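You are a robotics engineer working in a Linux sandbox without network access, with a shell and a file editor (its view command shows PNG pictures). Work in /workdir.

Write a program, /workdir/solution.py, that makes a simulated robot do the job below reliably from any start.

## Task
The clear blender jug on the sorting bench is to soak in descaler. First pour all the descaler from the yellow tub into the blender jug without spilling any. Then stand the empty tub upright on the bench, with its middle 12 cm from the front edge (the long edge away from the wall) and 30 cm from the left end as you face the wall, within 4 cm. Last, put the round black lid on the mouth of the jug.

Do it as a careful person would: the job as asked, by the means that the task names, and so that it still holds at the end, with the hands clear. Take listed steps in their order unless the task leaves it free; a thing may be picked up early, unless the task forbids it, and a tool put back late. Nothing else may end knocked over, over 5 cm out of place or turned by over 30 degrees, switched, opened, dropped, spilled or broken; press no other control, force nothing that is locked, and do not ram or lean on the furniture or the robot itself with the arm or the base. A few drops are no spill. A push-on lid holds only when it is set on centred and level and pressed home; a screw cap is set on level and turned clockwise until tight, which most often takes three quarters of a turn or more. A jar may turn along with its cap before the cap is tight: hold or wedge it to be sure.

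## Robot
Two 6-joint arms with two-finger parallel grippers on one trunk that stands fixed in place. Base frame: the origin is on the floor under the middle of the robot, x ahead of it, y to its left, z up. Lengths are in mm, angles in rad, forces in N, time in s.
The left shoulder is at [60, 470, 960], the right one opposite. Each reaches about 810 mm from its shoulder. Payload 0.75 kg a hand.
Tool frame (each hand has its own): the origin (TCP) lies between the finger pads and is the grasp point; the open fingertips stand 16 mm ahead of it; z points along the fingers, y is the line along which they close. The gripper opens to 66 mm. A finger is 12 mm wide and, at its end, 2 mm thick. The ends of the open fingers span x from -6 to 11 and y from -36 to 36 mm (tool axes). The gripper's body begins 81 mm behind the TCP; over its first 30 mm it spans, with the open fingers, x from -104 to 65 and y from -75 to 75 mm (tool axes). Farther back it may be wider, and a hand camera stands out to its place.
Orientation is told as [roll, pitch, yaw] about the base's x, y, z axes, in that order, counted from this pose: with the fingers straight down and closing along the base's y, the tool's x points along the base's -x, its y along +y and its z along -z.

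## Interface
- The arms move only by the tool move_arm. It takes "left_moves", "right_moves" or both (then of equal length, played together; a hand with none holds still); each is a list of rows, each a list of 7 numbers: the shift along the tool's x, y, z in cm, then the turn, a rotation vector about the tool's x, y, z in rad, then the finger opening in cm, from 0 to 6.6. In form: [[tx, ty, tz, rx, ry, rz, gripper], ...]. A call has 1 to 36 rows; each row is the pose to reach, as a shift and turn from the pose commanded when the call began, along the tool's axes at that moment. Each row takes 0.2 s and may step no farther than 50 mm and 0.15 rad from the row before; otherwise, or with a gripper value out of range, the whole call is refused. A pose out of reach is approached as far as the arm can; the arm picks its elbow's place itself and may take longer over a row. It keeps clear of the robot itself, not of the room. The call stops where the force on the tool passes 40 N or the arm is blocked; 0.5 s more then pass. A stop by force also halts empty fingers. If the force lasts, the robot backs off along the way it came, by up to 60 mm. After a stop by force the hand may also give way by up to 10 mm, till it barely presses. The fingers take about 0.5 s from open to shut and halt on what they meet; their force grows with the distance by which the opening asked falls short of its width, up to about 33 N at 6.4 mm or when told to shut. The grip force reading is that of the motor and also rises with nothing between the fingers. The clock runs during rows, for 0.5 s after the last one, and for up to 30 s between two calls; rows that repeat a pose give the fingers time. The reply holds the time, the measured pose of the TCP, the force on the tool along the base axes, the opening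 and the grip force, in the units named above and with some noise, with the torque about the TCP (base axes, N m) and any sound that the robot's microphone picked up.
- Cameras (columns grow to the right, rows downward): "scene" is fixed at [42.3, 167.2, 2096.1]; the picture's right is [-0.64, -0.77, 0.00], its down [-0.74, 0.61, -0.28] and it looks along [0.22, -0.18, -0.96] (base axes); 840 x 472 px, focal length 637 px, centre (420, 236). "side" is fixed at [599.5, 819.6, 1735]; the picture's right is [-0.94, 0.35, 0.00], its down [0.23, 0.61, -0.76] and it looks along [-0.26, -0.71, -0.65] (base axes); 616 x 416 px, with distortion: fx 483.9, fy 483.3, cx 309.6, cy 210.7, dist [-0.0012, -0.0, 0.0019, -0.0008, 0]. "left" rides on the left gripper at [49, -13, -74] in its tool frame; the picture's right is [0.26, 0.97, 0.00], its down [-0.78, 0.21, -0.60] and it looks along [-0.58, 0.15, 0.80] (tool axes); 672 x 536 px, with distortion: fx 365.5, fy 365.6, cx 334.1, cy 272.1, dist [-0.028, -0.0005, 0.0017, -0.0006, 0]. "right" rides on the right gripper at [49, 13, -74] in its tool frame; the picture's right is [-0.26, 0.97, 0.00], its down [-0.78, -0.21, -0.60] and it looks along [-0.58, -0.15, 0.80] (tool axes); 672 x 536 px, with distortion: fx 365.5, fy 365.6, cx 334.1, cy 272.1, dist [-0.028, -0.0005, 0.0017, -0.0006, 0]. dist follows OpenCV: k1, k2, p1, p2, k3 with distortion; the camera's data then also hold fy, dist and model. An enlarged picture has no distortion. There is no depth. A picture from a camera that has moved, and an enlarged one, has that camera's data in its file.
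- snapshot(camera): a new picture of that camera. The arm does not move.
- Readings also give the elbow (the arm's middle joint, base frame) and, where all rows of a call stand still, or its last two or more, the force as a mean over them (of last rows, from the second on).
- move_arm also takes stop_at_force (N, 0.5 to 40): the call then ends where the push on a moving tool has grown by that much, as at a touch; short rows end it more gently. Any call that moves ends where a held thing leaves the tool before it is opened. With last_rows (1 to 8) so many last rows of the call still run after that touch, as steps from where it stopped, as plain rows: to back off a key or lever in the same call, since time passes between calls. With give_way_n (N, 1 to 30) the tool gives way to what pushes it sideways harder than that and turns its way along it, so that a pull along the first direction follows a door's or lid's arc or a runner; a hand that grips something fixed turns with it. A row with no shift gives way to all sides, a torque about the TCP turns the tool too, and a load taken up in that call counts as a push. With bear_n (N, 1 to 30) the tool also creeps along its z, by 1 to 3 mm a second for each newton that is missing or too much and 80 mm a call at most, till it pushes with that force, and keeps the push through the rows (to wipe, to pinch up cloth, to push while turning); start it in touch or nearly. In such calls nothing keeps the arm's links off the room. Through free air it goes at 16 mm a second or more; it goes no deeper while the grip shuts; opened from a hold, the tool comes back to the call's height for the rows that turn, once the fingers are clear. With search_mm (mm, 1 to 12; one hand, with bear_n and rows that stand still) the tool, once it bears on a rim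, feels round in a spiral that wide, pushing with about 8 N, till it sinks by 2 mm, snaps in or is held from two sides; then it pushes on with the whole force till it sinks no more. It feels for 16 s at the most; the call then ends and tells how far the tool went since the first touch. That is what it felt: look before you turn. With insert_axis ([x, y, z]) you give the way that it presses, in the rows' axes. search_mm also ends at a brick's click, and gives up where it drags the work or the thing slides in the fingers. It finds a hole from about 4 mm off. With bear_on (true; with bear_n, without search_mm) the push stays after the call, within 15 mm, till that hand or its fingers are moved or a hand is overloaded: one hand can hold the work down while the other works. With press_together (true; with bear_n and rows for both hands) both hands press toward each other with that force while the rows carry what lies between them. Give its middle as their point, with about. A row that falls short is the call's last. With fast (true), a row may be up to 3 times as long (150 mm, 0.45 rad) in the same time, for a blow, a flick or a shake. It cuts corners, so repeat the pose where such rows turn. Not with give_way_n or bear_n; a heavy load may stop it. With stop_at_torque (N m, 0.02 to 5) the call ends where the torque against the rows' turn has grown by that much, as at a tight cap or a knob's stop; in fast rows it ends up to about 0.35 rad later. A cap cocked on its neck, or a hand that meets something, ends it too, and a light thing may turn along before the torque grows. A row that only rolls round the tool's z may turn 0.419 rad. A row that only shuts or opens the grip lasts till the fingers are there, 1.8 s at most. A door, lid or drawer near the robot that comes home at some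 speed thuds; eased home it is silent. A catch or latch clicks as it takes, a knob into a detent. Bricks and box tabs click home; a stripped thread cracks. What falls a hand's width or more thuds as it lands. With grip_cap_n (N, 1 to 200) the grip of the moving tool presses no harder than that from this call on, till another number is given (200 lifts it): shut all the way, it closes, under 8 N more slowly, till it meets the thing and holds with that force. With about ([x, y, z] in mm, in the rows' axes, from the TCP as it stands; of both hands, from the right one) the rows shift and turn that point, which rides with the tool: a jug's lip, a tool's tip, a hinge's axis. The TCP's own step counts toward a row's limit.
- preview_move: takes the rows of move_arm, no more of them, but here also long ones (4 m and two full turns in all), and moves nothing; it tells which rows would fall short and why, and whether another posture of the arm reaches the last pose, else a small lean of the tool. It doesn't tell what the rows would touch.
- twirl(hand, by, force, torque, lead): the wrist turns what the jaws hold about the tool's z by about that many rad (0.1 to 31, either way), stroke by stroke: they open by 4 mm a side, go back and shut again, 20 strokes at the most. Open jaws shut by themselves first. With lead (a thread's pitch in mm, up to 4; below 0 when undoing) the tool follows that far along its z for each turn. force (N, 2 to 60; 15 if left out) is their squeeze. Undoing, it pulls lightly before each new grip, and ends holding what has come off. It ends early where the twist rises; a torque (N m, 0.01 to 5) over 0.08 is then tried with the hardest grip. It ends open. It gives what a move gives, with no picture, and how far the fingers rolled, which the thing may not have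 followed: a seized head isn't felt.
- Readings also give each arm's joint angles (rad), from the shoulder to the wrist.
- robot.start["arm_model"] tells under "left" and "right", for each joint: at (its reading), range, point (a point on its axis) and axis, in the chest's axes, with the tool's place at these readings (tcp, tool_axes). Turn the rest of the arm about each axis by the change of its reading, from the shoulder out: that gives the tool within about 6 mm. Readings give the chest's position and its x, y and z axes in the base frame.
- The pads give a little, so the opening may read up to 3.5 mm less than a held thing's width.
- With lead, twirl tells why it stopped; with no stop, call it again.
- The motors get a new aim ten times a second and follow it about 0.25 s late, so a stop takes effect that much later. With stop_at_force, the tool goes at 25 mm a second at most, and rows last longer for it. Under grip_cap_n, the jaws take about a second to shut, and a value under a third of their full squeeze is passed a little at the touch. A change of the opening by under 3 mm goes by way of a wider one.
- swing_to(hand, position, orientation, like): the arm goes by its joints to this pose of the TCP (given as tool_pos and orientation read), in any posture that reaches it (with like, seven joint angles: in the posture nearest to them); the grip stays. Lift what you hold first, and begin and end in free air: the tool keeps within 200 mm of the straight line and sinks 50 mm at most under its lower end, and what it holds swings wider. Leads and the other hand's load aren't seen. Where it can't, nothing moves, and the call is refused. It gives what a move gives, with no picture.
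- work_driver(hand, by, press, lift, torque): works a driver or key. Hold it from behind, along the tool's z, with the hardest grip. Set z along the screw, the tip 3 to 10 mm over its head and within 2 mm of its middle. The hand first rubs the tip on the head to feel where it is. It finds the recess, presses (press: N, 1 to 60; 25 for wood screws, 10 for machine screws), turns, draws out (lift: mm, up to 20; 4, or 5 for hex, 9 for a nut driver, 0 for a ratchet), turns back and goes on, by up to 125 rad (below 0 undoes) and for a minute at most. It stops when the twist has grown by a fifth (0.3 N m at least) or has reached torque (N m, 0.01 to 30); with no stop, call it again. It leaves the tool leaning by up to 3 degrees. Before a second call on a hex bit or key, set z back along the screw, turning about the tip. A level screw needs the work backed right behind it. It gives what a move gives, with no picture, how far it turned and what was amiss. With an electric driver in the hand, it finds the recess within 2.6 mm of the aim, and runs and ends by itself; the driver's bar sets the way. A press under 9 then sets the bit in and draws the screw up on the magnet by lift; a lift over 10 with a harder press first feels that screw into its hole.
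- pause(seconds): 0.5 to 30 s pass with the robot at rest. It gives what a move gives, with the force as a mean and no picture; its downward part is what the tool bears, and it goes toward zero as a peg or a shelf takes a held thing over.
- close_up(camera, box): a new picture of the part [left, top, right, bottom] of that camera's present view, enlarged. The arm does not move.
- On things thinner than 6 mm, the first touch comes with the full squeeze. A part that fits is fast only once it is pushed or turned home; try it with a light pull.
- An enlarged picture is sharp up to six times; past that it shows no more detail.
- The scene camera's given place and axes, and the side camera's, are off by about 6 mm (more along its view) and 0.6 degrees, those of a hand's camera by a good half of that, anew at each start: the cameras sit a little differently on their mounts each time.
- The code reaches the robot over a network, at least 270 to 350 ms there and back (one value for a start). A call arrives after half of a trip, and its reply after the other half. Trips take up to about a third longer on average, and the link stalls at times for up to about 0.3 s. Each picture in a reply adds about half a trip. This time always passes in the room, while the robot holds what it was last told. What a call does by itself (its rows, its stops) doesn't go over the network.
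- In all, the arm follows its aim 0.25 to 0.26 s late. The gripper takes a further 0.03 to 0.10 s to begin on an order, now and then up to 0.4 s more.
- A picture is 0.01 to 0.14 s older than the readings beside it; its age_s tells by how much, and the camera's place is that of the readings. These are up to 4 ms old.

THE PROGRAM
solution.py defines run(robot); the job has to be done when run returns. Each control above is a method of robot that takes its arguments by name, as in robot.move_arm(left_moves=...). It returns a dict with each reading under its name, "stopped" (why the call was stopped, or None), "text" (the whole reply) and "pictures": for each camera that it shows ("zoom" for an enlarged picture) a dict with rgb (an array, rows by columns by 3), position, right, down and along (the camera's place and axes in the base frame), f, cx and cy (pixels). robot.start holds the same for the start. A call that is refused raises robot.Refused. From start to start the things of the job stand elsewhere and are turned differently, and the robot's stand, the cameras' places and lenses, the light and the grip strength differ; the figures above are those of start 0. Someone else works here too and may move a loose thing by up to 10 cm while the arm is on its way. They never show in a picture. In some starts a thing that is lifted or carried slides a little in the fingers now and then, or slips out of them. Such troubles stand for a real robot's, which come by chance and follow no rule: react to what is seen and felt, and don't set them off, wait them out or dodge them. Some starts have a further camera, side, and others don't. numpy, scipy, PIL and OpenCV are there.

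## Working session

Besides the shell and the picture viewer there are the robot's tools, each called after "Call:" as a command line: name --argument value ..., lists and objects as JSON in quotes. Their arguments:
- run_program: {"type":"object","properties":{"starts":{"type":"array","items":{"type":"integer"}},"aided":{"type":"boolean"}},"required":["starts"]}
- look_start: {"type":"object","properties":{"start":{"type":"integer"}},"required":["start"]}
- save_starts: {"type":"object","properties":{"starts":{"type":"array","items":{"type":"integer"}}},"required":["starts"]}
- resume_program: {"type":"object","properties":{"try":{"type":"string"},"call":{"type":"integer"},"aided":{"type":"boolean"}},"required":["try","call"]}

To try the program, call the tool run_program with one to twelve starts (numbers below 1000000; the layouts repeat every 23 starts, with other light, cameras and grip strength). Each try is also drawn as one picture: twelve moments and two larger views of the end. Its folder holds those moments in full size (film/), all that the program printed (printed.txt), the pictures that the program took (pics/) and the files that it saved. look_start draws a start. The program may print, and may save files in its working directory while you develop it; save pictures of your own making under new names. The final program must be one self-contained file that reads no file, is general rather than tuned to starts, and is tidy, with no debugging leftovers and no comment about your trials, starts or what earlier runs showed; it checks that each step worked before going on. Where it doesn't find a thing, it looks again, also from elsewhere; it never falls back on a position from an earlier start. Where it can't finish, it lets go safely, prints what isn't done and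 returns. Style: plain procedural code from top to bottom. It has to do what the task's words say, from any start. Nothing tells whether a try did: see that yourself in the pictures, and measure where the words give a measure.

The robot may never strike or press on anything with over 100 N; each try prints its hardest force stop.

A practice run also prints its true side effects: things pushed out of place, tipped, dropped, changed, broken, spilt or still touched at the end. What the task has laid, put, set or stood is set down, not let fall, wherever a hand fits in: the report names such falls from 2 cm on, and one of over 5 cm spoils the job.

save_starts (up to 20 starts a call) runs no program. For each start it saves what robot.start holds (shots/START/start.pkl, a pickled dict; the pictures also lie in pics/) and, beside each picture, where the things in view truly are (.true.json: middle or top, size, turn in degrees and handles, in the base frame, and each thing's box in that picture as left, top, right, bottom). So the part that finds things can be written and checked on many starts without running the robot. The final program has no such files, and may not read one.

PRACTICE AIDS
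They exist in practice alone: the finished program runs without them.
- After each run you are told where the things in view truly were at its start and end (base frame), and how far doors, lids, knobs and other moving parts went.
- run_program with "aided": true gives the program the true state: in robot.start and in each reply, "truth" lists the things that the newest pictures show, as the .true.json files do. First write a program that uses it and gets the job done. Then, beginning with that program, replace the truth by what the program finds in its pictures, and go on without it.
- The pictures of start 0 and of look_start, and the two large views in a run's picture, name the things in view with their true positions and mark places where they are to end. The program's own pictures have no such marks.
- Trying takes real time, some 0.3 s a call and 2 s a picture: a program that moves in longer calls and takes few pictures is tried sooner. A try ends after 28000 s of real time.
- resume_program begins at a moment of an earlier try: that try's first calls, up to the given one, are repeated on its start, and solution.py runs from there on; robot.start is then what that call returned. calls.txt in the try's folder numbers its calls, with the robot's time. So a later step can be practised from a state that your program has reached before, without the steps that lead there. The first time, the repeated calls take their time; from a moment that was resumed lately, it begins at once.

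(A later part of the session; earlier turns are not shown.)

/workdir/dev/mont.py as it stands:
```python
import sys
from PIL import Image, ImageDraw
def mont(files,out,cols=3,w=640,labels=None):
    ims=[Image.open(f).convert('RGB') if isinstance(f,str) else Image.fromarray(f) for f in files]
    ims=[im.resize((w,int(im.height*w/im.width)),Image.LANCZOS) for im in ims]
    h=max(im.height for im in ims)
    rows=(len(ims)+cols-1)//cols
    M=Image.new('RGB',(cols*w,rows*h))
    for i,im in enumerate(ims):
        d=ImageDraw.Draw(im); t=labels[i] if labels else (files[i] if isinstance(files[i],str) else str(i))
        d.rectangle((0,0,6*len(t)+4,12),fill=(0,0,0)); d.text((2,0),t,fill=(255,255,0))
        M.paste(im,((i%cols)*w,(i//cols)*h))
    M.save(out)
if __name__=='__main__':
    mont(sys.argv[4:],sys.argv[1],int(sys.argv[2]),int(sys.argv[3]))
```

```bash
cd /workdir; cat src/d_move.py src/e_look.py src/f_job.py
```

```text
# ---------------------------------------------------------------- moving

def tool_pose(state, hand):
    reading = state['reading']
    R = Rotation.from_euler('xyz', reading[hand + '_orientation']).as_matrix() * [-1, 1, -1]
    return np.array(reading[hand + '_tool_pos']), R


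def joints(state, hand):
    return solve(hand, tool_pose(state, hand))[0]


def held_grip(state):
    """The tool's pose, as it is read, in the frame of the held thing."""
    held = state['held']
    return turned(inverse(held['seen']), state['bias'][held['hand']].T)


def held_pose(state):
    return compose(tool_pose(state, state['held']['hand']), inverse(held_grip(state)))


def pressed(state, hand):
    """Whether the hand bears on something below it: it is pushed up harder than the joints' friction accounts for."""
    lever = tool_pose(state, hand)[0] - SHOULDER[hand]
    return np.cross(lever, state['reading'][hand + '_wrist_force']) @ unit(np.cross(lever, UP)) > 5500


def take_in(state, reading):
    state['reading'] = reading
    for hand in HANDS:
        state['world'][hand] = arm_balls(hand, joints(state, hand), hand_balls(hand, reading[hand + '_gripper_width']))


def play(state, hand, poses):
    """One call that takes the tool from where it is read to be through the poses, leading the joints by their lag."""
    q, sides = np.r_[[joints(state, hand)], solve(hand, poses)[0]], [state['sides'][hand]]
    for step in np.diff(q, axis=0):
        sides.append(np.clip(sides[-1] + np.clip(step / .002, -1, 1), -1, 1))
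    aims = forward(hand, q + trailing(hand, q, np.array(sides)))[0]
    p, R = compose(inverse(one_of(aims, 0)), one_of(aims, slice(1, None)))
    rows = np.c_[p / 10, Rotation.from_matrix(R).as_rotvec(), np.full(len(p), state['opening'][hand] / 10)]
    take_in(state, state['robot'].move_arm(**{hand + '_moves': rows.tolist()}))
    stopped = state['reading']['stopped']
    state['sides'][hand] = np.zeros(6) if stopped else sides[-1]
    if stopped:
        raise Trouble(f'the {hand} arm stopped: {stopped}')


def nudge(state, hand, by, rows=1):
    p, R = tool_pose(state, hand)
    play(state, hand, (p + np.outer(np.arange(1, rows + 1) / rows, by), np.array([R] * rows)))


def follow(state, hand, path, stride):
    """Move along a path of tool poses by at most stride a row, easing in and out of every call."""
    turns = Rotation.from_matrix(path[1])
    angles = (turns[:-1].inv() * turns[1:]).magnitude()
    steps = np.maximum(np.linalg.norm(np.diff(path[0], axis=0), axis=1), 280 * angles)
    gone = np.r_[0, np.cumsum(steps + 1e-3)]
    calls = int(np.ceil(1.5 * gone[-1] / stride / 36))
    t = np.linspace(0, 1, max(int(np.ceil(1.5 * gone[-1] / stride / calls)), 3) + 1)
    for call in range(calls):
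        s = (call + t * t * (3 - 2 * t)) / calls * gone[-1]
        p = np.stack([np.interp(s, gone, axis) for axis in path[0].T], -1)
        R = Slerp(gone, turns)(np.minimum(s, gone[-1])).as_matrix()
        now = tool_pose(state, hand)
        fading = 1 - t[:, None]
        p, R = p + fading * (now[0] - p[0]), rotation(fading * Rotation.from_matrix(now[1] @ R[0].T).as_rotvec()) @ R
        play(state, hand, (p[1:], R[1:]))


def go_straight(state, hand, goal, stride=12, within=np.inf):
    """Move the tool straight to a pose, and correct until it is read to be within that distance of it."""
    for _ in range(8):
        now = tool_pose(state, hand)
        follow(state, hand, (np.array([now[0], goal[0]]), np.array([now[1], goal[1]])), stride)
        if np.linalg.norm(tool_pose(state, hand)[0] - goal[0]) < within or pressed(state, hand):
            break


def rise(state, hand, by, stride=8):
    """Go straight up, if the arm reaches there."""
    goal = shifted(tool_pose(state, hand), by * UP)
    for _ in range(8 if solve(hand, goal)[1] > 0 else 0):
        go_straight(state, hand, goal, stride)
        if tool_pose(state, hand)[0][2] > goal[0][2] - max(by / 4, 4):
            break


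def travel(state, hand, goal):
    """Take an empty hand to a tool pose by a clear route."""
    path = route(hand, joints(state, hand), solve(hand, goal)[0], hand_balls(hand, state['opening'][hand]),
                 state['world'])
    if path is None:
        raise Trouble(f'the {hand} arm finds no clear route')
    follow(state, hand, path, 28)
    go_straight(state, hand, goal, within=10)


def back_off(state, hand):
    """Draw an open hand back from the thing between its fingers, as far as the arm comfortably goes."""
    rise(state, hand, 8)
    ways = backed_off(tool_pose(state, hand), np.arange(10, APPROACH + 1, 10)[:, None])
    reach = np.cumprod(solve(hand, ways)[1] > 0).sum()
    if reach:
        go_straight(state, hand, (ways[0][reach - 1], ways[1]))


def go_home(state):
    for hand in HANDS:
        if np.abs(joints(state, hand) - HOME).max() > .15:
            travel(state, hand, forward(hand, HOME)[0])


def lower(state, hand, most):
    """Go down in short steps, by at most this much, until the hand stops following; tells whether it did."""
    heights = [tool_pose(state, hand)[0][2]]
    while heights[0] - heights[-1] < most:
        nudge(state, hand, -2.5 * UP)
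        heights.append(tool_pose(state, hand)[0][2])
        if len(heights) > 7 and heights[-5] - heights[-1] < 3.5:
            return True
    return False


# ---------------------------------------------------------------- looking

def scene_picture(state):
    return dict(state['robot'].snapshot(camera='scene')['pictures']['scene'], position=state['world']['eye'])


def zoom_on(state, point, radius):
    """An enlarged picture from the scene camera of what lies within radius of a point."""
    scene = dict(state['scene'], position=state['world']['eye'])
    size = np.array(scene['rgb'].shape[1::-1])
    half = size * min(radius * scene['f'] / np.linalg.norm(point - scene['position']) / size[1], .5)
    middle = np.clip(project(scene, point), half, size - half)
    reply = state['robot'].close_up(camera='scene', box=np.r_[middle - half, middle + half].tolist())
    return dict(reply['pictures']['zoom'], position=scene['position'], size_doubt=.015)


def hand_camera(state, hand):
    """A hand's camera in the tool's frame, corrected by where the last reading's picture shows the fingers."""
    reading = state['reading']
    pic = carried(reading['pictures'][hand], inverse(tool_pose(state, hand)))
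    fingers, quality = fit(pic, ORIGIN, lambda eye: finger_outline(eye, reading[hand + '_gripper_width']), dark_step,
                           (np.zeros((0, 3)), np.zeros(0)), 4, .006)
    return carried(pic, inverse(fingers)) if quality > .8 else pic


def hand_view(state, hand, frame):
    """A picture from a hand's camera, and the balls round its fingers, for the hand in the pose frame."""
    pic = dict(state['cameras'][hand], rgb=state['robot'].snapshot(camera=hand)['pictures'][hand]['rgb'])
    fingers = finger_balls(state['reading'][hand + '_gripper_width'])
    return carried(pic, frame), (place(frame, fingers[:, :3]), fingers[:, 3] + 3)


def arms_in_the_way(state, margin=15):
    centres, radii = (np.concatenate(parts) for parts in zip(*(state['world'][hand] for hand in HANDS)))
    return centres, radii + margin


def shift_scene(state, by):
    """Shift all that the scene camera tells along the bench, so that it agrees with an arm."""
    world, by = state['world'], by * (1 - UP)
    world.update({name: shifted(world[name], by) for name in THINGS}, eye=world['eye'] + by)


def close_look(state, name, pose, shift, lean=EXACT):
    """The pose in which the scene camera shows the tub or the lid near the given one, or None."""
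    pic = zoom_on(state, middle_of(name, pose), 125)
    return match(pic, name, pose, arms_in_the_way(state), shift, (lean, lean, .06 if name == 'tub' else EXACT))


def before_the_jug(state):
    """Balls round the arms and what they hold."""
    balls = arms_in_the_way(state)
    return with_load(balls, state['held']['name'], held_pose(state)) if state['held'] else balls


def look_at_jug(state, jug, shift):
    """The pose in which the scene camera shows the jug's cone or rim near the given one, or None."""
    pic, balls = zoom_on(state, jug[0] + 130 * UP, 140), before_the_jug(state)
    cone = match(pic, 'cone', jug, balls, (shift, shift, EXACT))
    if share_in_view(pic['position'], 'rim', cone or jug, balls) < .4:
        return cone
    return match(pic, 'rim', cone or jug, balls, (3, 3, EXACT)) or cone


def views(state):
    """Pictures of the bench, each with what is in its way: twice from the scene camera, then from each hand."""
    for _ in range(2):
        yield scene_picture(state), arms_in_the_way(state)
    for hand, side in zip(HANDS, (1, -1)):
        home = forward(hand, HOME)[0]
        go_straight(state, hand, (np.array([260., side * 230, 1230]), turn(2, -side * .7) @ home[1]), 25)
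        view = hand_view(state, hand, tool_pose(state, hand))
        go_straight(state, hand, home, 25)
        yield view


def locate(state, name, pic, in_the_way):
    """The pose in which a picture of the bench shows a thing, made exact by a closer look, or None."""
    world, level = state['world'], (15, 15, EXACT)
    if name == 'tub':
        rough = find_tub(pic)
        return rough and (close_look(state, name, rough, level) or rough)
    if name == 'jug':
        closer = (look_at_jug(state, rough, 15) for rough in likely_jugs(pic, world['bench'], in_the_way))
        return next((on_bench(jug[0], handle_yaw(pic, jug)) for jug in closer if jug), None)
    if name == 'bench':
        return find_bench(pic, wood_tone(pic, world['tub'], (170, 170), (50, 80)))
    wood = wood_tone(pic, world['bench'], BENCH_HALF, (55, 85))
    if name == 'lid':
        closer = (close_look(state, name, rough, level) for rough in likely_lids(pic, world['bench'], wood, in_the_way))
        return next((lid for lid in closer if lid), None)
    return find_scale(pic, world['bench'], wood, in_the_way, [world[thing] for thing in LOOSE])


def survey(state, names):
    """Find the named things anew, and any that are not yet known, with the arms out of the way."""
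    go_home(state)
    missing = [name for name in THINGS if name in names or name not in state['world']]
    for pic, in_the_way in views(state):
        while missing and (pose := locate(state, missing[0], pic, in_the_way)):
            state['world'][missing.pop(0)] = pose
        if not missing:
            return
    raise Trouble(f'the cameras do not show the {missing[0]}')


def sight(state, hand, name, pose, shift, lean):
    """Where a hand's camera shows the tub or the lid to stand near a pose, or None.

    The thing stands level, so any slant that it shows tells how the hand is turned from its reading: its bias.
    """
    tool = turned(tool_pose(state, hand), state['bias'][hand])
    pic, fingers = hand_view(state, hand, tool)
    seen = match(pic, name, pose, fingers, shift, (lean, lean, lean if name == 'tub' else EXACT))
    if seen is None:
        return None
    error = pose[1] @ seen[1].T
    state['bias'][hand] = state['bias'][hand] @ tool[1].T @ error @ tool[1]
    return tool[0] + error @ (seen[0] - tool[0]), pose[1]



# ---------------------------------------------------------------- picking up, carrying and setting down

def gripping(state, hand, name):
    low, high = (1, 8) if name == 'tub' else (42, 56)
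    return low < state['reading'][hand + '_gripper_width'] < high and state['reading'][hand + '_finger_force'] > 5


def set_fingers(state, hand, opening):
    state['opening'][hand] = opening
    nudge(state, hand, np.zeros(3), 4)


def check_hold(state, play_across=.5):
    """Make sure that the thing is still in the hand, and note how it has slid; tells whether the camera showed that."""
    held = state['held']
    if not gripping(state, held['hand'], held['name']):
        raise Trouble(f"the {held['name']} has slipped from the fingers")
    pic, fingers = hand_view(state, held['hand'], ORIGIN)
    sliding = -SLIDE[held['name']] * unit(tool_pose(state, held['hand'])[1][2] * [1, 0, 1])
    seen = match(pic, held['name'], held['seen'], fingers, (2, play_across, 2),
                 (play_across / 100, .03, play_across / 100), sliding)
    held['seen'] = seen or held['seen']
    return seen is not None


def align_scene(state, shift):
    """Make the scene camera agree with the arm about the held thing; tells whether it showed that thing.

    A marked slant about the line between the fingers means that the thing has turned in them.
    """
    held, balls = state['held'], arms_in_the_way(state)
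    name, pinch = held['name'], tool_pose(state, held['hand'])[1][:, 1]
    pic = zoom_on(state, middle_of(name, held_pose(state)), 125)
    for _ in range(3):
        pose = held_pose(state)
        seen = match(pic, name, pose, balls, (shift, shift, 1), .04, -SLIDE[name] * UP if name == 'tub' else None)
        if seen is None:
            return False
        slant = Rotation.from_matrix(seen[1] @ pose[1].T).as_rotvec() @ pinch
        if name == 'lid' or abs(slant) < .06:
            break
        held['seen'] = compose((np.zeros(3), turn(1, slant)), held['seen'])
    shift_scene(state, middle_of(name, pose) - middle_of(name, seen))
    return True


def first_sight(state, name, hand, grip, pose):
    """Look at a thing from a little way off, with the scene camera and the hand's; gives its pose as the arm has it."""
    travel(state, hand, look_pose(hand, name, pose, grip, state['world']))
    shown = share_in_view(state['world']['eye'], name, pose, arms_in_the_way(state)) > .3
    there = close_look(state, name, pose, (5, 5, EXACT)) if shown else pose
    if there is None or np.linalg.norm(there[0] - pose[0]) > 10:
        raise Trouble(f'the {name} is no longer where it was')
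    seen = sight(state, hand, name, pose, 16, .06)
    if seen is None:
        raise Trouble(f'the {hand} camera does not show the {name} where it should be')
    if shown:
        shift_scene(state, seen[0] - there[0])
    state['world'][name] = np.r_[seen[0][:2], pose[0][2]], pose[1]
    return seen


def pick_up(state, name, hand, grip, pose):
    """Grip a thing that stands in a pose, guided by the hand's camera, and lift it."""
    def way_in(short):
        return turned(backed_off(compose(pose, grip), short), state['bias'][hand].T)

    state['opening'][hand], state['bias'][hand] = OPEN[name], np.eye(3)
    state['last_grip'] = name, hand, pose[1] @ grip[1]
    pose = first_sight(state, name, hand, grip, pose)
    travel(state, hand, way_in(APPROACH))
    for short, shift, lean in ((55, 5, .02), (25, 3, .01), (6, 2, .007)):
        go_straight(state, hand, way_in(short), 10, within=4)
        seen = sight(state, hand, name, pose, shift, lean)
        if seen is None and short > 50:
            raise Trouble(f'the {hand} camera has lost sight of the {name}')
        pose = seen or pose
    go_straight(state, hand, way_in(0), 8, within=2.5)
    if np.linalg.norm(tool_pose(state, hand)[0] - way_in(0)[0]) > 6:
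        raise Trouble(f'the fingers do not get to their place on the {name}')
    if name == 'lid':
        nudge(state, hand, -7 * UP, 4)  # The knob is low, so the fingertips go right down to the flange.
    set_fingers(state, hand, 0.)
    seen = compose(inverse(turned(tool_pose(state, hand), state['bias'][hand])), pose)
    state['held'] = {'hand': hand, 'name': name, 'seen': seen}
    if not gripping(state, hand, name):
        raise Trouble(f'the fingers missed the {name}')
    check_hold(state, play_across=2)
    rise(state, hand, LIFT)
    check_hold(state)
    align_scene(state, 10)


def carry(state, *goals):
    """Take the held thing, kept level, to the first of the poses that a clear route leads to."""
    hand, name = state['held']['hand'], state['held']['name']
    rise(state, hand, 6)
    for goal in goals:
        if path := laden_route(hand, name, held_grip(state), held_pose(state), goal, state['world']):
            follow(state, hand, path, 18)
            check_hold(state)
            return
    raise Trouble(f'there is no clear route for the {name}')


def bring(state, goal, stride=10, within=np.inf):
    """Take the held thing straight to a pose."""
    go_straight(state, state['held']['hand'], compose(goal, held_grip(state)), stride, within)


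def let_go(state):
    hand, name = state['held']['hand'], state['held']['name']
    if gripping(state, hand, name):
        state['world'][name] = held_pose(state)
    state['held'] = None
    set_fingers(state, hand, OPEN[name])
    back_off(state, hand)


def put_down(state, rating, rest):
    """Stand the held thing on the bench in the pose rest, which the arm reaches with that ease."""
    if rating < .05:
        raise Trouble(f"there is no room to set the {state['held']['name']} down")
    carry(state, shifted(rest, LIFT * UP))
    align_scene(state, 10)
    bring(state, shifted(rest, 18 * UP), within=4)
    if not lower(state, state['held']['hand'], 40):
        raise Trouble(f"the {state['held']['name']} does not come to rest on the bench")
    let_go(state)


def put_down_for(state, uses):
    """Stand the held thing where it can be gripped anew for one of the uses."""
    hand, name, world = state['held']['hand'], state['held']['name'], state['world']
    places = regrip_places(name, uses, with_arms_home(world))
    put_down(state, *rest_for_regrip(hand, name, held_grip(state), places, world))


def take(state, name, find_uses):
    """Pick a thing up with a grip that suits its use, after shifting it on the bench if it stands badly for that."""
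    world = state['world']
    uses = find_uses(world)
    plan = choose(name, uses, world, state['failed'])
    if plan is None or plan[0] < .55:
        detour = choose(name, detour_uses(name, uses, world), world, state['failed'])
        if detour and (plan is None or detour[0] > plan[0] + .2):
            pick_up(state, name, *detour[1:4])
            put_down_for(state, uses)
            survey(state, LOOSE)
            plan = choose(name, find_uses(world), world, state['failed'])
    if plan is None:
        raise Trouble(f'the {name} is out of reach')
    pick_up(state, name, *plan[1:4])


def carry_toward(state, goal):
    """Carry the held thing to a pose near goal in which it and the arm hide little of the jug from the scene camera."""
    hand, name, grip, world = state['held']['hand'], state['held']['name'], held_grip(state), state['world']
    offsets = np.concatenate([np.zeros((1, 3))] + [r * turn(2, YAWS[::3])[:, :, 0] for r in (50, 90, 130, 170)])
    poses = goal[0] + offsets, np.array([goal[1]] * len(offsets))
    q, rating = ease(hand, compose(poses, grip), laden_balls(hand, name, grip), world, (name,))
    merit = np.full(len(q), -1.)
    for k in np.nonzero((rating > .3) & (np.abs(q - q[0]).max(1) < 1))[0]:
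        share = jug_share_past(hand, name, grip, one_of(poses, k), world)
        merit[k] = min(share, .9) - np.linalg.norm(offsets[k]) / 800
    carry(state, one_of(poses, merit.argmax()), goal)


def jug_has_stayed(state):
    """Look at the jug past the held thing and note where it is; tells whether that is about where it was."""
    world, before, balls = state['world'], state['world']['jug'], before_the_jug(state)
    share = jug_share(world, balls)
    jug = look_at_jug(state, before, 5) or locate(state, 'jug', scene_picture(state), balls)
    if jug is None and share > .45:
        raise Trouble('the jug is no longer where it was')
    stayed = jug is None or np.linalg.norm(jug[0] - before[0]) < 12
    if share > .6 or not stayed:
        world['jug'] = jug
    return stayed


# ---------------------------------------------------------------- the job

def tip(state, way, last, stride, higher=0):
    """Tilt the held tub over the jug from its present angle to another."""
    poses = pour_pose(state['world'], way, np.linspace(tilt_of(held_pose(state)[1]), last, 40))
    follow(state, state['held']['hand'], compose(shifted(poses, higher * UP), held_grip(state)), stride)


def aim_tub(state):
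    """Bring the tub over the jug and tilt it to just short of pouring; gives the way to pour, or None."""
    world = state['world']
    rating, way = best_pour(state['held']['hand'], held_grip(state), world, held_pose(state))
    if rating < .08:
        raise Trouble('this grip does not reach the jug')
    carry_toward(state, pour_pose(world, way, POUR_TILTS[0]))
    align_scene(state, 10)
    if not jug_has_stayed(state):
        return None
    bring(state, pour_pose(world, way, POUR_TILTS[0]), within=6)
    for tilt in DRY_STAGES:
        tip(state, way, tilt, 8)
        if not check_hold(state) | align_scene(state, 8):
            raise Trouble('no camera shows how the tub hangs over the jug')
        if not jug_has_stayed(state):
            p, R = held_pose(state)
            bring(state, (p, levelling(R, POUR_TILTS[0]) @ R))
            return None
        bring(state, pour_pose(world, way, tilt), 6, within=4)
    return way


def empty_tub(state, way):
    """Tip the tub past level, aiming anew on the way, and tip it back whatever happens; tells whether it drained."""
    try:
        for tilt in WET_STAGES:
            tip(state, way, tilt, 4)
            if tilt > DRAINED:
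                take_in(state, state['robot'].pause(seconds=4))
            check_hold(state)
            align_scene(state, 8)
            if min(tilt, tilt_of(held_pose(state)[1])) > DRAINED:
                return True
            if np.linalg.norm(held_pose(state)[0] - pour_pose(state['world'], way, tilt)[0]) > 8:
                bring(state, pour_pose(state['world'], way, tilt), 4, within=6)
        return False
    finally:
        rise(state, state['held']['hand'], 8)
        tip(state, way, POUR_TILTS[0], 14, higher=8)


def pour_descaler(state):
    survey(state, LOOSE)
    take(state, 'tub', pouring_uses)
    for _ in range(2):
        way = aim_tub(state) or aim_tub(state) or aim_tub(state)
        if way is None:
            raise Trouble('the jug does not stay in place')
        if not empty_tub(state, way):
            raise Trouble('the tub does not tip far enough')
        check_hold(state)
        tub = held_pose(state)
        if not shows_liquid(zoom_on(state, middle_of('tub', tub), 125), tub, arms_in_the_way(state)):
            return


def tub_on_spot(world):
    spot = place(world['bench'], TUB_SPOT[None])[0]
    return np.linalg.norm((world['tub'][0] - spot)[:2]) < 29


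def stand_tub(state):
    world = state['world']
    if state['held'] and rest_on_spot(state['held']['hand'], held_grip(state), world)[0] < .1:
        put_down_for(state, standing_uses(with_arms_home(world)))
    if not state['held']:
        survey(state, ('tub',))
        if tub_on_spot(world):
            return
        take(state, 'tub', standing_uses)
    put_down(state, *rest_on_spot(state['held']['hand'], held_grip(state), world))
    survey(state, ('tub',))
    if not tub_on_spot(world):
        raise Trouble('the tub stands off its spot')


def aim_lid(state):
    """Bring the lid to hover level over the middle of the jug's mouth; tells whether the jug has stayed meanwhile."""
    world = state['world']
    rating, (seat, R) = rest_on_jug(state['held']['hand'], held_grip(state), world)
    if rating < .05:
        raise Trouble('this grip does not reach the jug')
    carry_toward(state, (seat + (LIFT + 5) * UP, R))
    if not jug_has_stayed(state):
        return False
    bring(state, (seat_of(world['jug']) + (LIFT + 3) * UP, R), within=4)
    check_hold(state)
    if not jug_has_stayed(state):
        return False
    for shift, height in ((8, 25), (4, 20), (3, 18), (3, 17)):
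        if not align_scene(state, shift):
            raise Trouble('the scene camera does not show the lid over the jug')
        if height < 20 and np.linalg.norm((held_pose(state)[0] - world['jug'][0])[:2]) < 1.5:
            break
        bring(state, (seat_of(world['jug']) + height * UP, R), 6, within=1.5)
    return True


def seat_lid(state):
    """Lower the held lid into the jug's mouth; if it stops high and off the middle, lift it off again."""
    hand, seat = state['held']['hand'], seat_of(state['world']['jug'])
    if lower(state, hand, 35):
        if held_pose(state)[0][2] < seat[2] + 7:
            return True
        lid = close_look(state, 'lid', (seat, np.eye(3)), (5, 5, EXACT), .02)
        if lid and np.linalg.norm(lid[0] - seat) < 3.5:
            return True
    rise(state, hand, LIFT)
    return False


def lid_on_jug(state):
    """With the hands clear, look at the jug: the pose of the lid if it lies on top and hides the cone, or None."""
    go_home(state)
    jug = state['world']['jug']
    cone = match(zoom_on(state, jug[0] + 130 * UP, 140), 'cone', jug, arms_in_the_way(state), (5, 5, EXACT))
    if cone and np.linalg.norm(cone[0] - jug[0]) < 12:
        return None
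    return close_look(state, 'lid', (seat_of(jug), np.eye(3)), (10, 10, EXACT), .02)


def seated(lid, jug):
    """Whether the lid is so near the middle that its skirt is inside the jug's mouth."""
    return lid is not None and np.linalg.norm(lid[0] - seat_of(jug)) < 5


def cover_jug(state):
    world = state['world']
    lid = lid_on_jug(state)
    if lid is None:
        survey(state, ('jug', 'lid'))
    world['lid'] = lid or world['lid']
    if seated(lid, world['jug']):
        return
    take(state, 'lid', covering_uses)
    if not any(aim_lid(state) and seat_lid(state) for _ in range(4)):
        raise Trouble('the lid does not go into the mouth of the jug')
    let_go(state)
    if not seated(lid_on_jug(state), world['jug']):
        raise Trouble('the lid does not sit in the mouth of the jug')


def clear_away(state):
    """Stand whatever is held on the bench, open the hands and take them home."""
    held, world = state['held'], state['world']
    if held and gripping(state, held['hand'], held['name']):
        spots = bench_spots(world)
        costs = np.linalg.norm(spots - world[held['name']][0], axis=1) / 1000
        put_down(state, *best_rest(held['hand'], held['name'], held_grip(state), spots, costs, world))
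    elif held:
        let_go(state)
    for hand in HANDS:
        if clearance(hand, joints(state, hand), finger_balls(0), world) < 15:
            back_off(state, hand)
    go_home(state)


def attempt(step, state):
    """Run a step; tells whether it worked."""
    try:
        step(state)
    except (Trouble, state['robot'].Refused) as trouble:
        print(f'Trouble: {trouble}.')
        return False
    return True


def run(robot):
    scene = robot.start['pictures']['scene']
    state = {'robot': robot, 'scene': scene, 'world': {'eye': np.array(scene['position'])}, 'held': None, 'failed': [],
             'opening': dict.fromkeys(HANDS, OPEN['lid']), 'sides': dict.fromkeys(HANDS, np.zeros(6)), 'bias': {}}
    take_in(state, robot.start)
    state['cameras'] = {hand: hand_camera(state, hand) for hand in HANDS}
    steps = [('pour the descaler into the jug', pour_descaler), ('stand the tub on its spot', stand_tub),
             ('put the lid on the jug', cover_jug), ('leave the tub on its spot', stand_tub)]
    tries_left = 8
    while steps and tries_left:
        state['last_grip'] = None
        if attempt(steps[0][1], state):
            steps.pop(0)
            continue
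        state['failed'] += [state['last_grip']] if state['last_grip'] else []
        tries_left = tries_left - 1 if any(attempt(clear_away, state) for _ in range(4)) else 0
    for what, _ in steps:
        print(f'Not done: {what}.')
```

View /workdir/runs/043_start106/film.png

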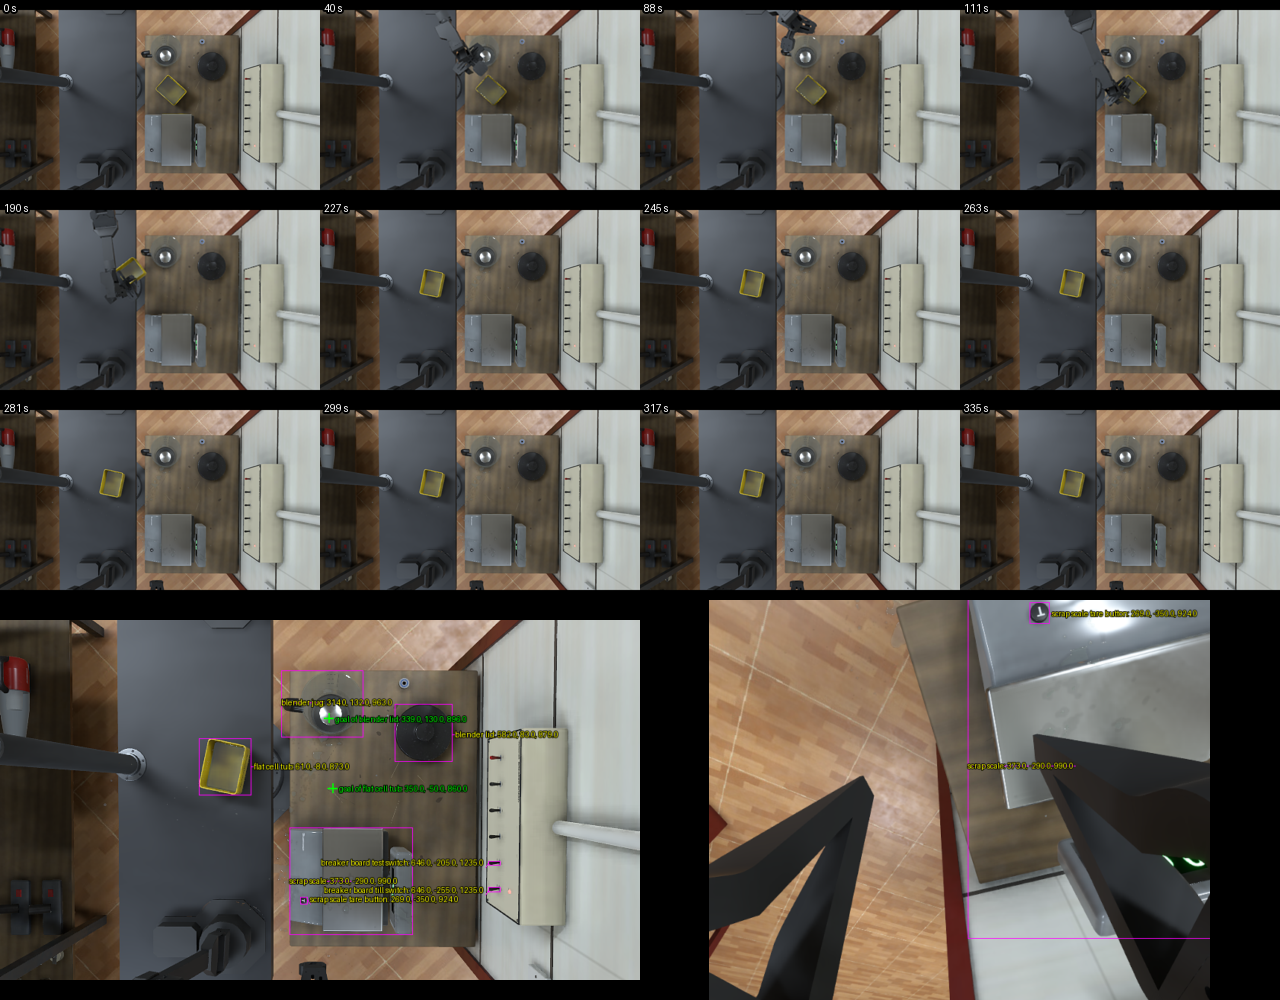

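```bash
cd /workdir; cat dev/stub.py; ls dev | tr '\n' ' '; cat dev/lg.sh; python3 dev/mont.py out/m1.png 3 560 runs/043_start106/film/01_40s.png runs/043_start106/film/03_111s.png runs/043_start106/film/04_190s.png runs/043_start106/pics/033_left.png runs/043_start106/pics/038_left.png runs/043_start106/pics/040_left.png
```

```text
import sys; sys.path.insert(0,'/workdir/dev')
from harness import run
__pycache__ build.py centring.py dbg.py ed.py exp1.py exp2.py exp20.py exp3.py exp4.py exp5.py exp_lag.py exp_pour.py exp_save.py fit.py harness.py kin.py lg.sh main.py mont.py o1.py o2.py o3.py o4.py o5.py o6.py o7.py p1.py plan.py queue.txt refit.py slides.py solution_043.py spot.py stub.py summ.py t1.py t10.py t11.py t12.py t13.py t14.py t15.py t16.py t17.py t18.py t19.py t2.py t20.py t21.py t22.py t23.py t24.py t25.py t26.py t27.py t28.py t29.py t3.py t30.py t31.py t32.py t33.py t34.py t35.py t36.py t37.py t38.py t4.py t5.py t6.py t7.py t8.py t9.py util.py #!/bin/bash
# short log
for r in "$@"; do echo "=== $r"; grep -h 'PRINT\|^choose\|rating\|^lowered\|^liquid\|^lip\|False\|None\|== clear\|== empty\|stop\|blocked' runs/$r*/log.txt | cut -c1-170; done
```

View /workdir/out/m1.png

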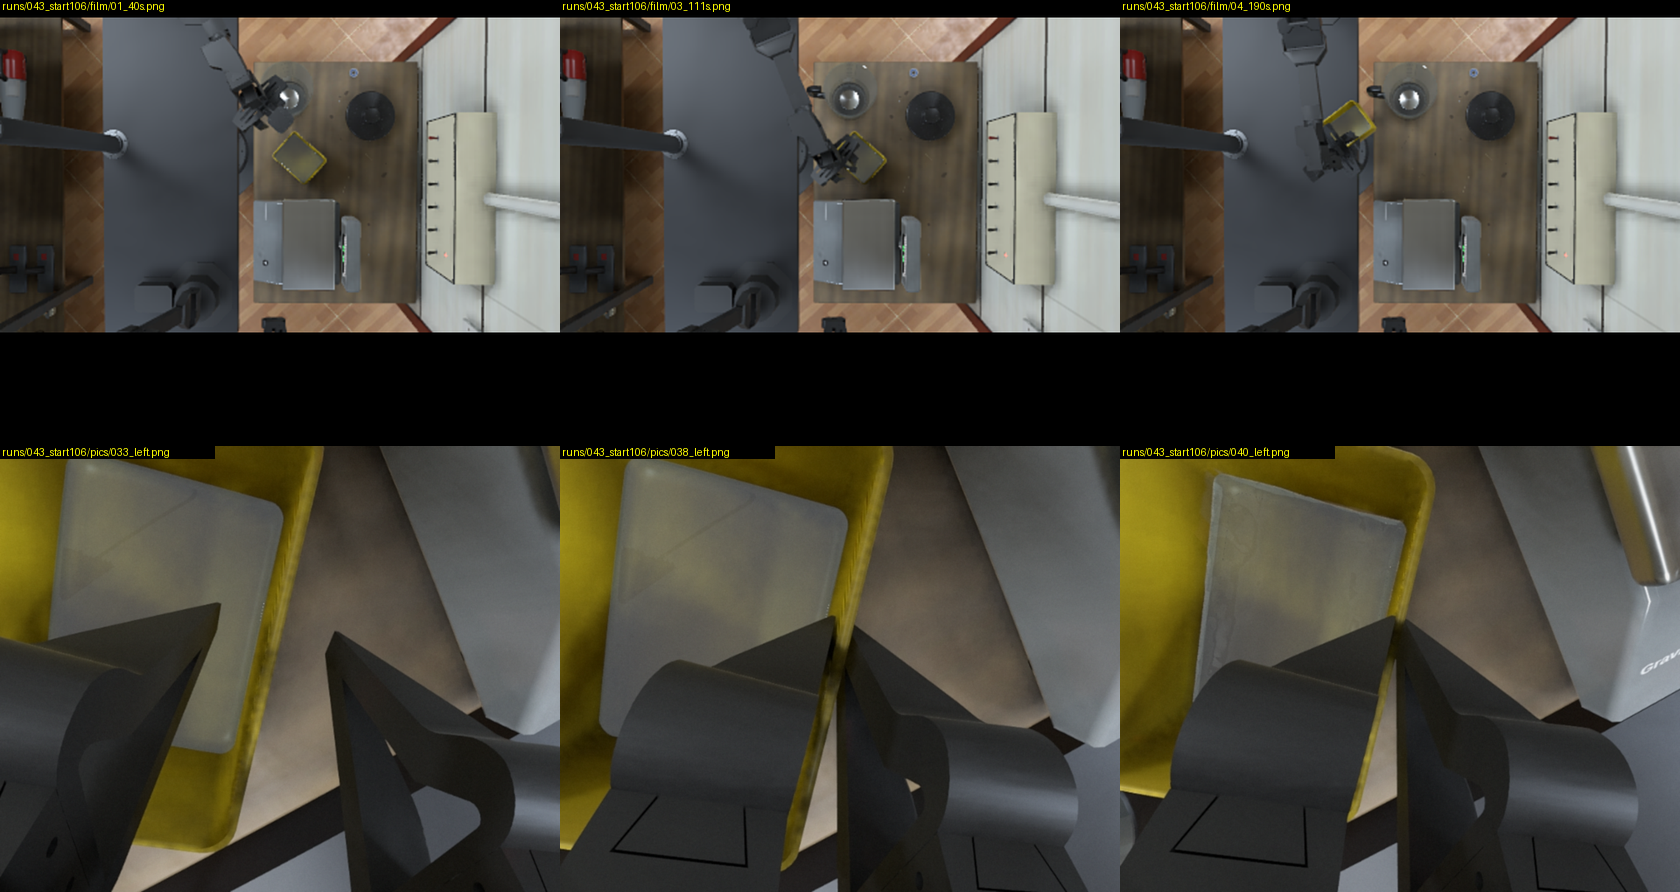

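```bash
cd /workdir; cp dev/stub.py solution.py; cat dev/harness.py | head -150
```

```text
"""Runs main.run with a log of what it believes, beside the truth where the run is aided. The truth is never used."""
import sys,time,os,pickle; sys.path.insert(0,'/workdir/dev')
import numpy as np, cv2, main as M
from PIL import Image
from scipy.spatial.transform import Rotation
np.set_printoptions(precision=1,suppress=True,linewidth=220)
NAMES={'flat cell tub':'tub','blender jug':'jug','blender lid':'lid'}
LOG=open('log.txt','w'); T={}; N=[0,0]; S=[None]; AIM=[None]; WAY=[None]
def log(*a): print(*a,file=LOG,flush=True)
def rv(R): return np.degrees(Rotation.from_matrix(R).as_rotvec())
class Spy:
    def __init__(s,r): s.r=r; s.start=r.start; s.Refused=r.Refused; s.note(r.start)
    def note(s,rep):
        for t in rep.get('truth') or []:
            if t['name'] in NAMES: T[NAMES[t['name']]]=(N[0],t)
    def __getattr__(s,k):
        def f(**kw):
            N[0]+=1; rep=getattr(s.r,k)(**kw); s.note(rep)
            if k=='move_arm':
                h=[x for x in kw if 'moves' in x][0][:-6]; rows=np.array(kw[h+'_moves'])
                log(f'   #{N[0]} {h} n{len(rows)} t{rep["time_s"]}',np.array(rep[h+'_tool_pos']),'miss',np.array(rep[h+'_tool_pos'])-AIM[0][0][-1],'%.1f'%np.linalg.norm(rv(M.tool_pose({'reading':rep},h)[1]@AIM[0][1][-1].T)),'F',np.array(rep[h+'_wrist_force']),'w',rep[h+'_gripper_width'],rep[h+'_finger_force'],rep['stopped'] or '',*[v for k2,v in rep.items() if 'sound' in k2 or 'hear' in k2])
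            return rep
        return f
def true(name):
    if name not in T or T[name][0]<N[0]-1: return ''
    t=T[name][1]; c=np.array(t['centre'])
    if name=='jug': a=np.radians(t['yaw']); c=c-25*np.array([np.cos(a),np.sin(a),0])
    return f"TRUE {c} yaw {t['yaw']} tilt {t['tilt']}"
def centre(name,pose): return pose[0]+pose[1][:,2]*{'tub':40,'lid':19.5}.get(name,103)
def wrap(name,after=None,before=None):
    f=getattr(M,name)
    def g(*a,**k):
        if before: before(*a,**k)
        r=f(*a,**k)
        if after: after(r,*a,**k)
        return r
    setattr(M,name,g)
def on_fit(r,pic,pose,outline,step,balls,shift,lean):
    name=outline.__name__[:-8] or 'fingers'; N[1]+=1
    X,_=M.outline_in_view(pic,r[0],outline,balls); uv=M.project(pic,M.place(r[0],X))
    im=((pic['rgb']/255.)**.75*255).astype(np.uint8)
    for u in uv[::2]: cv2.circle(im,(int(u[0]*8-4),int(u[1]*8-4)),10,(255,0,0),-1,cv2.LINE_AA,3)
    Image.fromarray(im).save(f'fit{N[0]:03d}_{name}.jpg',quality=85)
    if not os.path.exists(f'fit{N[0]:03d}_{name}.pkl'): pickle.dump((dict(pic,rgb=cv2.imencode('.png',pic['rgb'])[1]),pose,balls,shift,lean,r,true({'cone':'jug','rim':'jug'}.get(name,name))),open(f'fit{N[0]:03d}_{name}.pkl','wb'))
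    log(f' fit #{N[0]} {name} {"hand" if "dist" in pic else "scene"} q {r[1]:.2f} n {len(X)} d',centre(name,r[0])-centre(name,pose),rv(r[0][1]@pose[1].T),'at',centre(name,r[0]),'tilt %.1f'%np.degrees(M.tilt_of(r[0][1])),true({'cone':'jug','rim':'jug'}.get(name,name)))
def on_held(tag):
    def f(r,state,*a,**k):
        if state['held']:
            n=state['held']['name']; p=M.held_pose(state)
            log(f'{tag} {r}: held {n}',centre(n,p),'tilt %.1f'%np.degrees(M.tilt_of(p[1])),true(n),'bias',rv(state['bias'][state['held']['hand']]),'shift',state['world']['eye']-state['scene']['position'])
    return f
def on_choose(r,name,uses,world,failed):
    log('choose',name,len(uses),None if r is None else (round(float(r[0]),2),r[1],r[2][0],'lean %.0f'%np.degrees(np.pi-M.tilt_of(r[2][1])),'up' if r[2][1][2,0]>0 else 'dn',r[4][0]))
def on_survey(r,state,names):
    for n in M.THINGS: log('survey',n,state['world'][n][0],'yaw %.0f'%rv(state['world'][n][1])[2],true(n))
wrap('play',before=lambda st,h,p: AIM.__setitem__(0,p)); wrap('fit',on_fit); wrap('choose',on_choose); wrap('survey',on_survey)
for n in ('check_hold','align_scene'): wrap(n,on_held(n))
for n in ('pick_up','travel','empty_tub','seat_lid','carry','put_down','lower','let_go','aim_tub','aim_lid','tip','go_home','clear_away','jug_has_stayed','pour_descaler','stand_tub','cover_jug'):
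    wrap(n,before=lambda *a,n=n,**k: log(f'== {n} #{N[0]}'))
wrap('lower',lambda r,state,*a: (S[0].snapshot(camera='scene') if 'truth' in S[0].start else 0,on_held('lowered')(r,state)))
wrap('sight',lambda r,state,hand,name,*a: log('sight',name,r and centre(name,r),true(name),'bias',rv(state['bias'][hand])))
def on_tip(r,state,way,*a,**k):
    if 'truth' not in S[0].start: return
    S[0].snapshot(camera='scene')
    if 'jug' not in T or not true('tub'): return
    p=M.held_pose(state); j=T['jug'][1]; a=np.radians(j['yaw']); jug=np.array(j['centre'])-25*np.array([np.cos(a),np.sin(a),0]); jug[2]=1065
    lip=np.r_[np.sign([np.cos(way[1]),np.sin(way[1])])*(M.TUB_HALF-3),40]; h=np.interp(M.tilt_of(p[1]),M.POUR_TILTS,way[2])
    log('lip tilt %.0f true %s'%(np.degrees(M.tilt_of(p[1])),T['tub'][1]['tilt']),(np.array(T['tub'][1]['centre'])+p[1]@lip-jug)@M.turn(2,h))
wrap('tip',on_tip)
def on_liquid(r,pic,tub,balls): log('liquid',r); Image.fromarray(pic['rgb']).save(f'liq{N[0]:03d}.jpg')
wrap('shows_liquid',on_liquid)
wrap('best_pour',lambda r,hand,grip,world,*a: (WAY.__setitem__(0,r[1]),log('pour rating %.2f'%r[0],r[1] and (r[1][0],np.degrees(r[1][1]).round(),np.degrees(r[1][2])))) if sys._getframe(2).f_code.co_name=='aim_tub' else 0)
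def run(robot):
    t=time.time(); S[0]=Spy(robot); M.print=lambda *a: (print(*a),log('PRINT',*a))
    M.run(S[0]); print('real %.0f s, calls %d'%(time.time()-t,N[0]))
```

Call:
run_program --starts '[106]' --aided true

```text
start 106: the program ran to its end; ended at 731 s after 270 calls; force stops 1, the hardest at 40 N; side effects: none; picture: runs/044_start106/film.png
truly, at the start (base frame, mm): flat cell tub middle [368.0, -44.0, 900.0], turned 138.0 degrees; blender jug middle [315.0, 134.0, 963.0], turned -173.0 degrees; sorting bench top [480.0, -120.0, 860.0], turned -90.0 degrees; blender lid middle [582.0, 83.0, 879.0], turned 18.0 degrees; scrap scale tare button middle [269.0, -350.0, 924.0], slid to -0.0 (shut 0.0, open 2.0); scrap scale middle [373.0, -290.0, 990.0], turned -90.0 degrees; breaker board till switch middle [646.0, -255.0, 1235.0], turned to 44.0 degrees (shut 0.0, open 44.0); breaker board test switch middle [646.0, -205.0, 1235.0], turned to 44.0 degrees (shut 0.0, open 44.0)
truly, at the end (base frame, mm): flat cell tub middle [352.0, -46.0, 900.0], turned 100.0 degrees; blender jug middle [314.0, 131.0, 963.0], turned 176.0 degrees; sorting bench top [480.0, -120.0, 860.0], turned -90.0 degrees; blender lid middle [340.0, 128.0, 1072.0], turned -33.0 degrees; scrap scale tare button middle [269.0, -350.0, 924.0], slid to -0.0 (shut 0.0, open 2.0); scrap scale middle [373.0, -290.0, 990.0], turned -90.0 degrees; breaker board till switch middle [646.0, -255.0, 1235.0], turned to 44.0 degrees (shut 0.0, open 44.0); breaker board test switch middle [646.0, -205.0, 1235.0], turned to 44.0 degrees (shut 0.0, open 44.0)
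truly, parts that move: scrap scale tare button slides from 0 (shut) to 2 (open) mm: -0 at the start, -0 to -0 on the way, -0 at the end; breaker board till switch turns from 0 (shut) to 44 (open) degrees: 44 at the start, 44 to 44 on the way, 44 at the end; breaker board test switch turns from 0 (shut) to 44 (open) degrees: 44 at the start, 44 to 44 on the way, 44 at the end; breaker board main switch turns from 0 (shut) to 44 (open) degrees: 44 at the start, 44 to 44 on the way, 44 at the end; breaker board desk switch turns from 0 (shut) to 44 (open) degrees: 44 at the start, 44 to 44 on the way, 44 at the end; breaker board video switch turns from 0 (shut) to 44 (open) degrees: 44 at the start, 44 to 44 on the way, 44 at the end; breaker board motors switch turns from 0 (shut) to 44 (open) degrees: 44 at the start, 44 to 44 on the way, 44 at the end
Trouble: the left arm stopped: stopped in row 3 (left hand): the force on the tool passed its limit at 40 N (the readings are from after the stop); the commanded pose is now the measured one.
Trouble: the right camera has lost sight of the tub.
real 2332 s, calls 270
```

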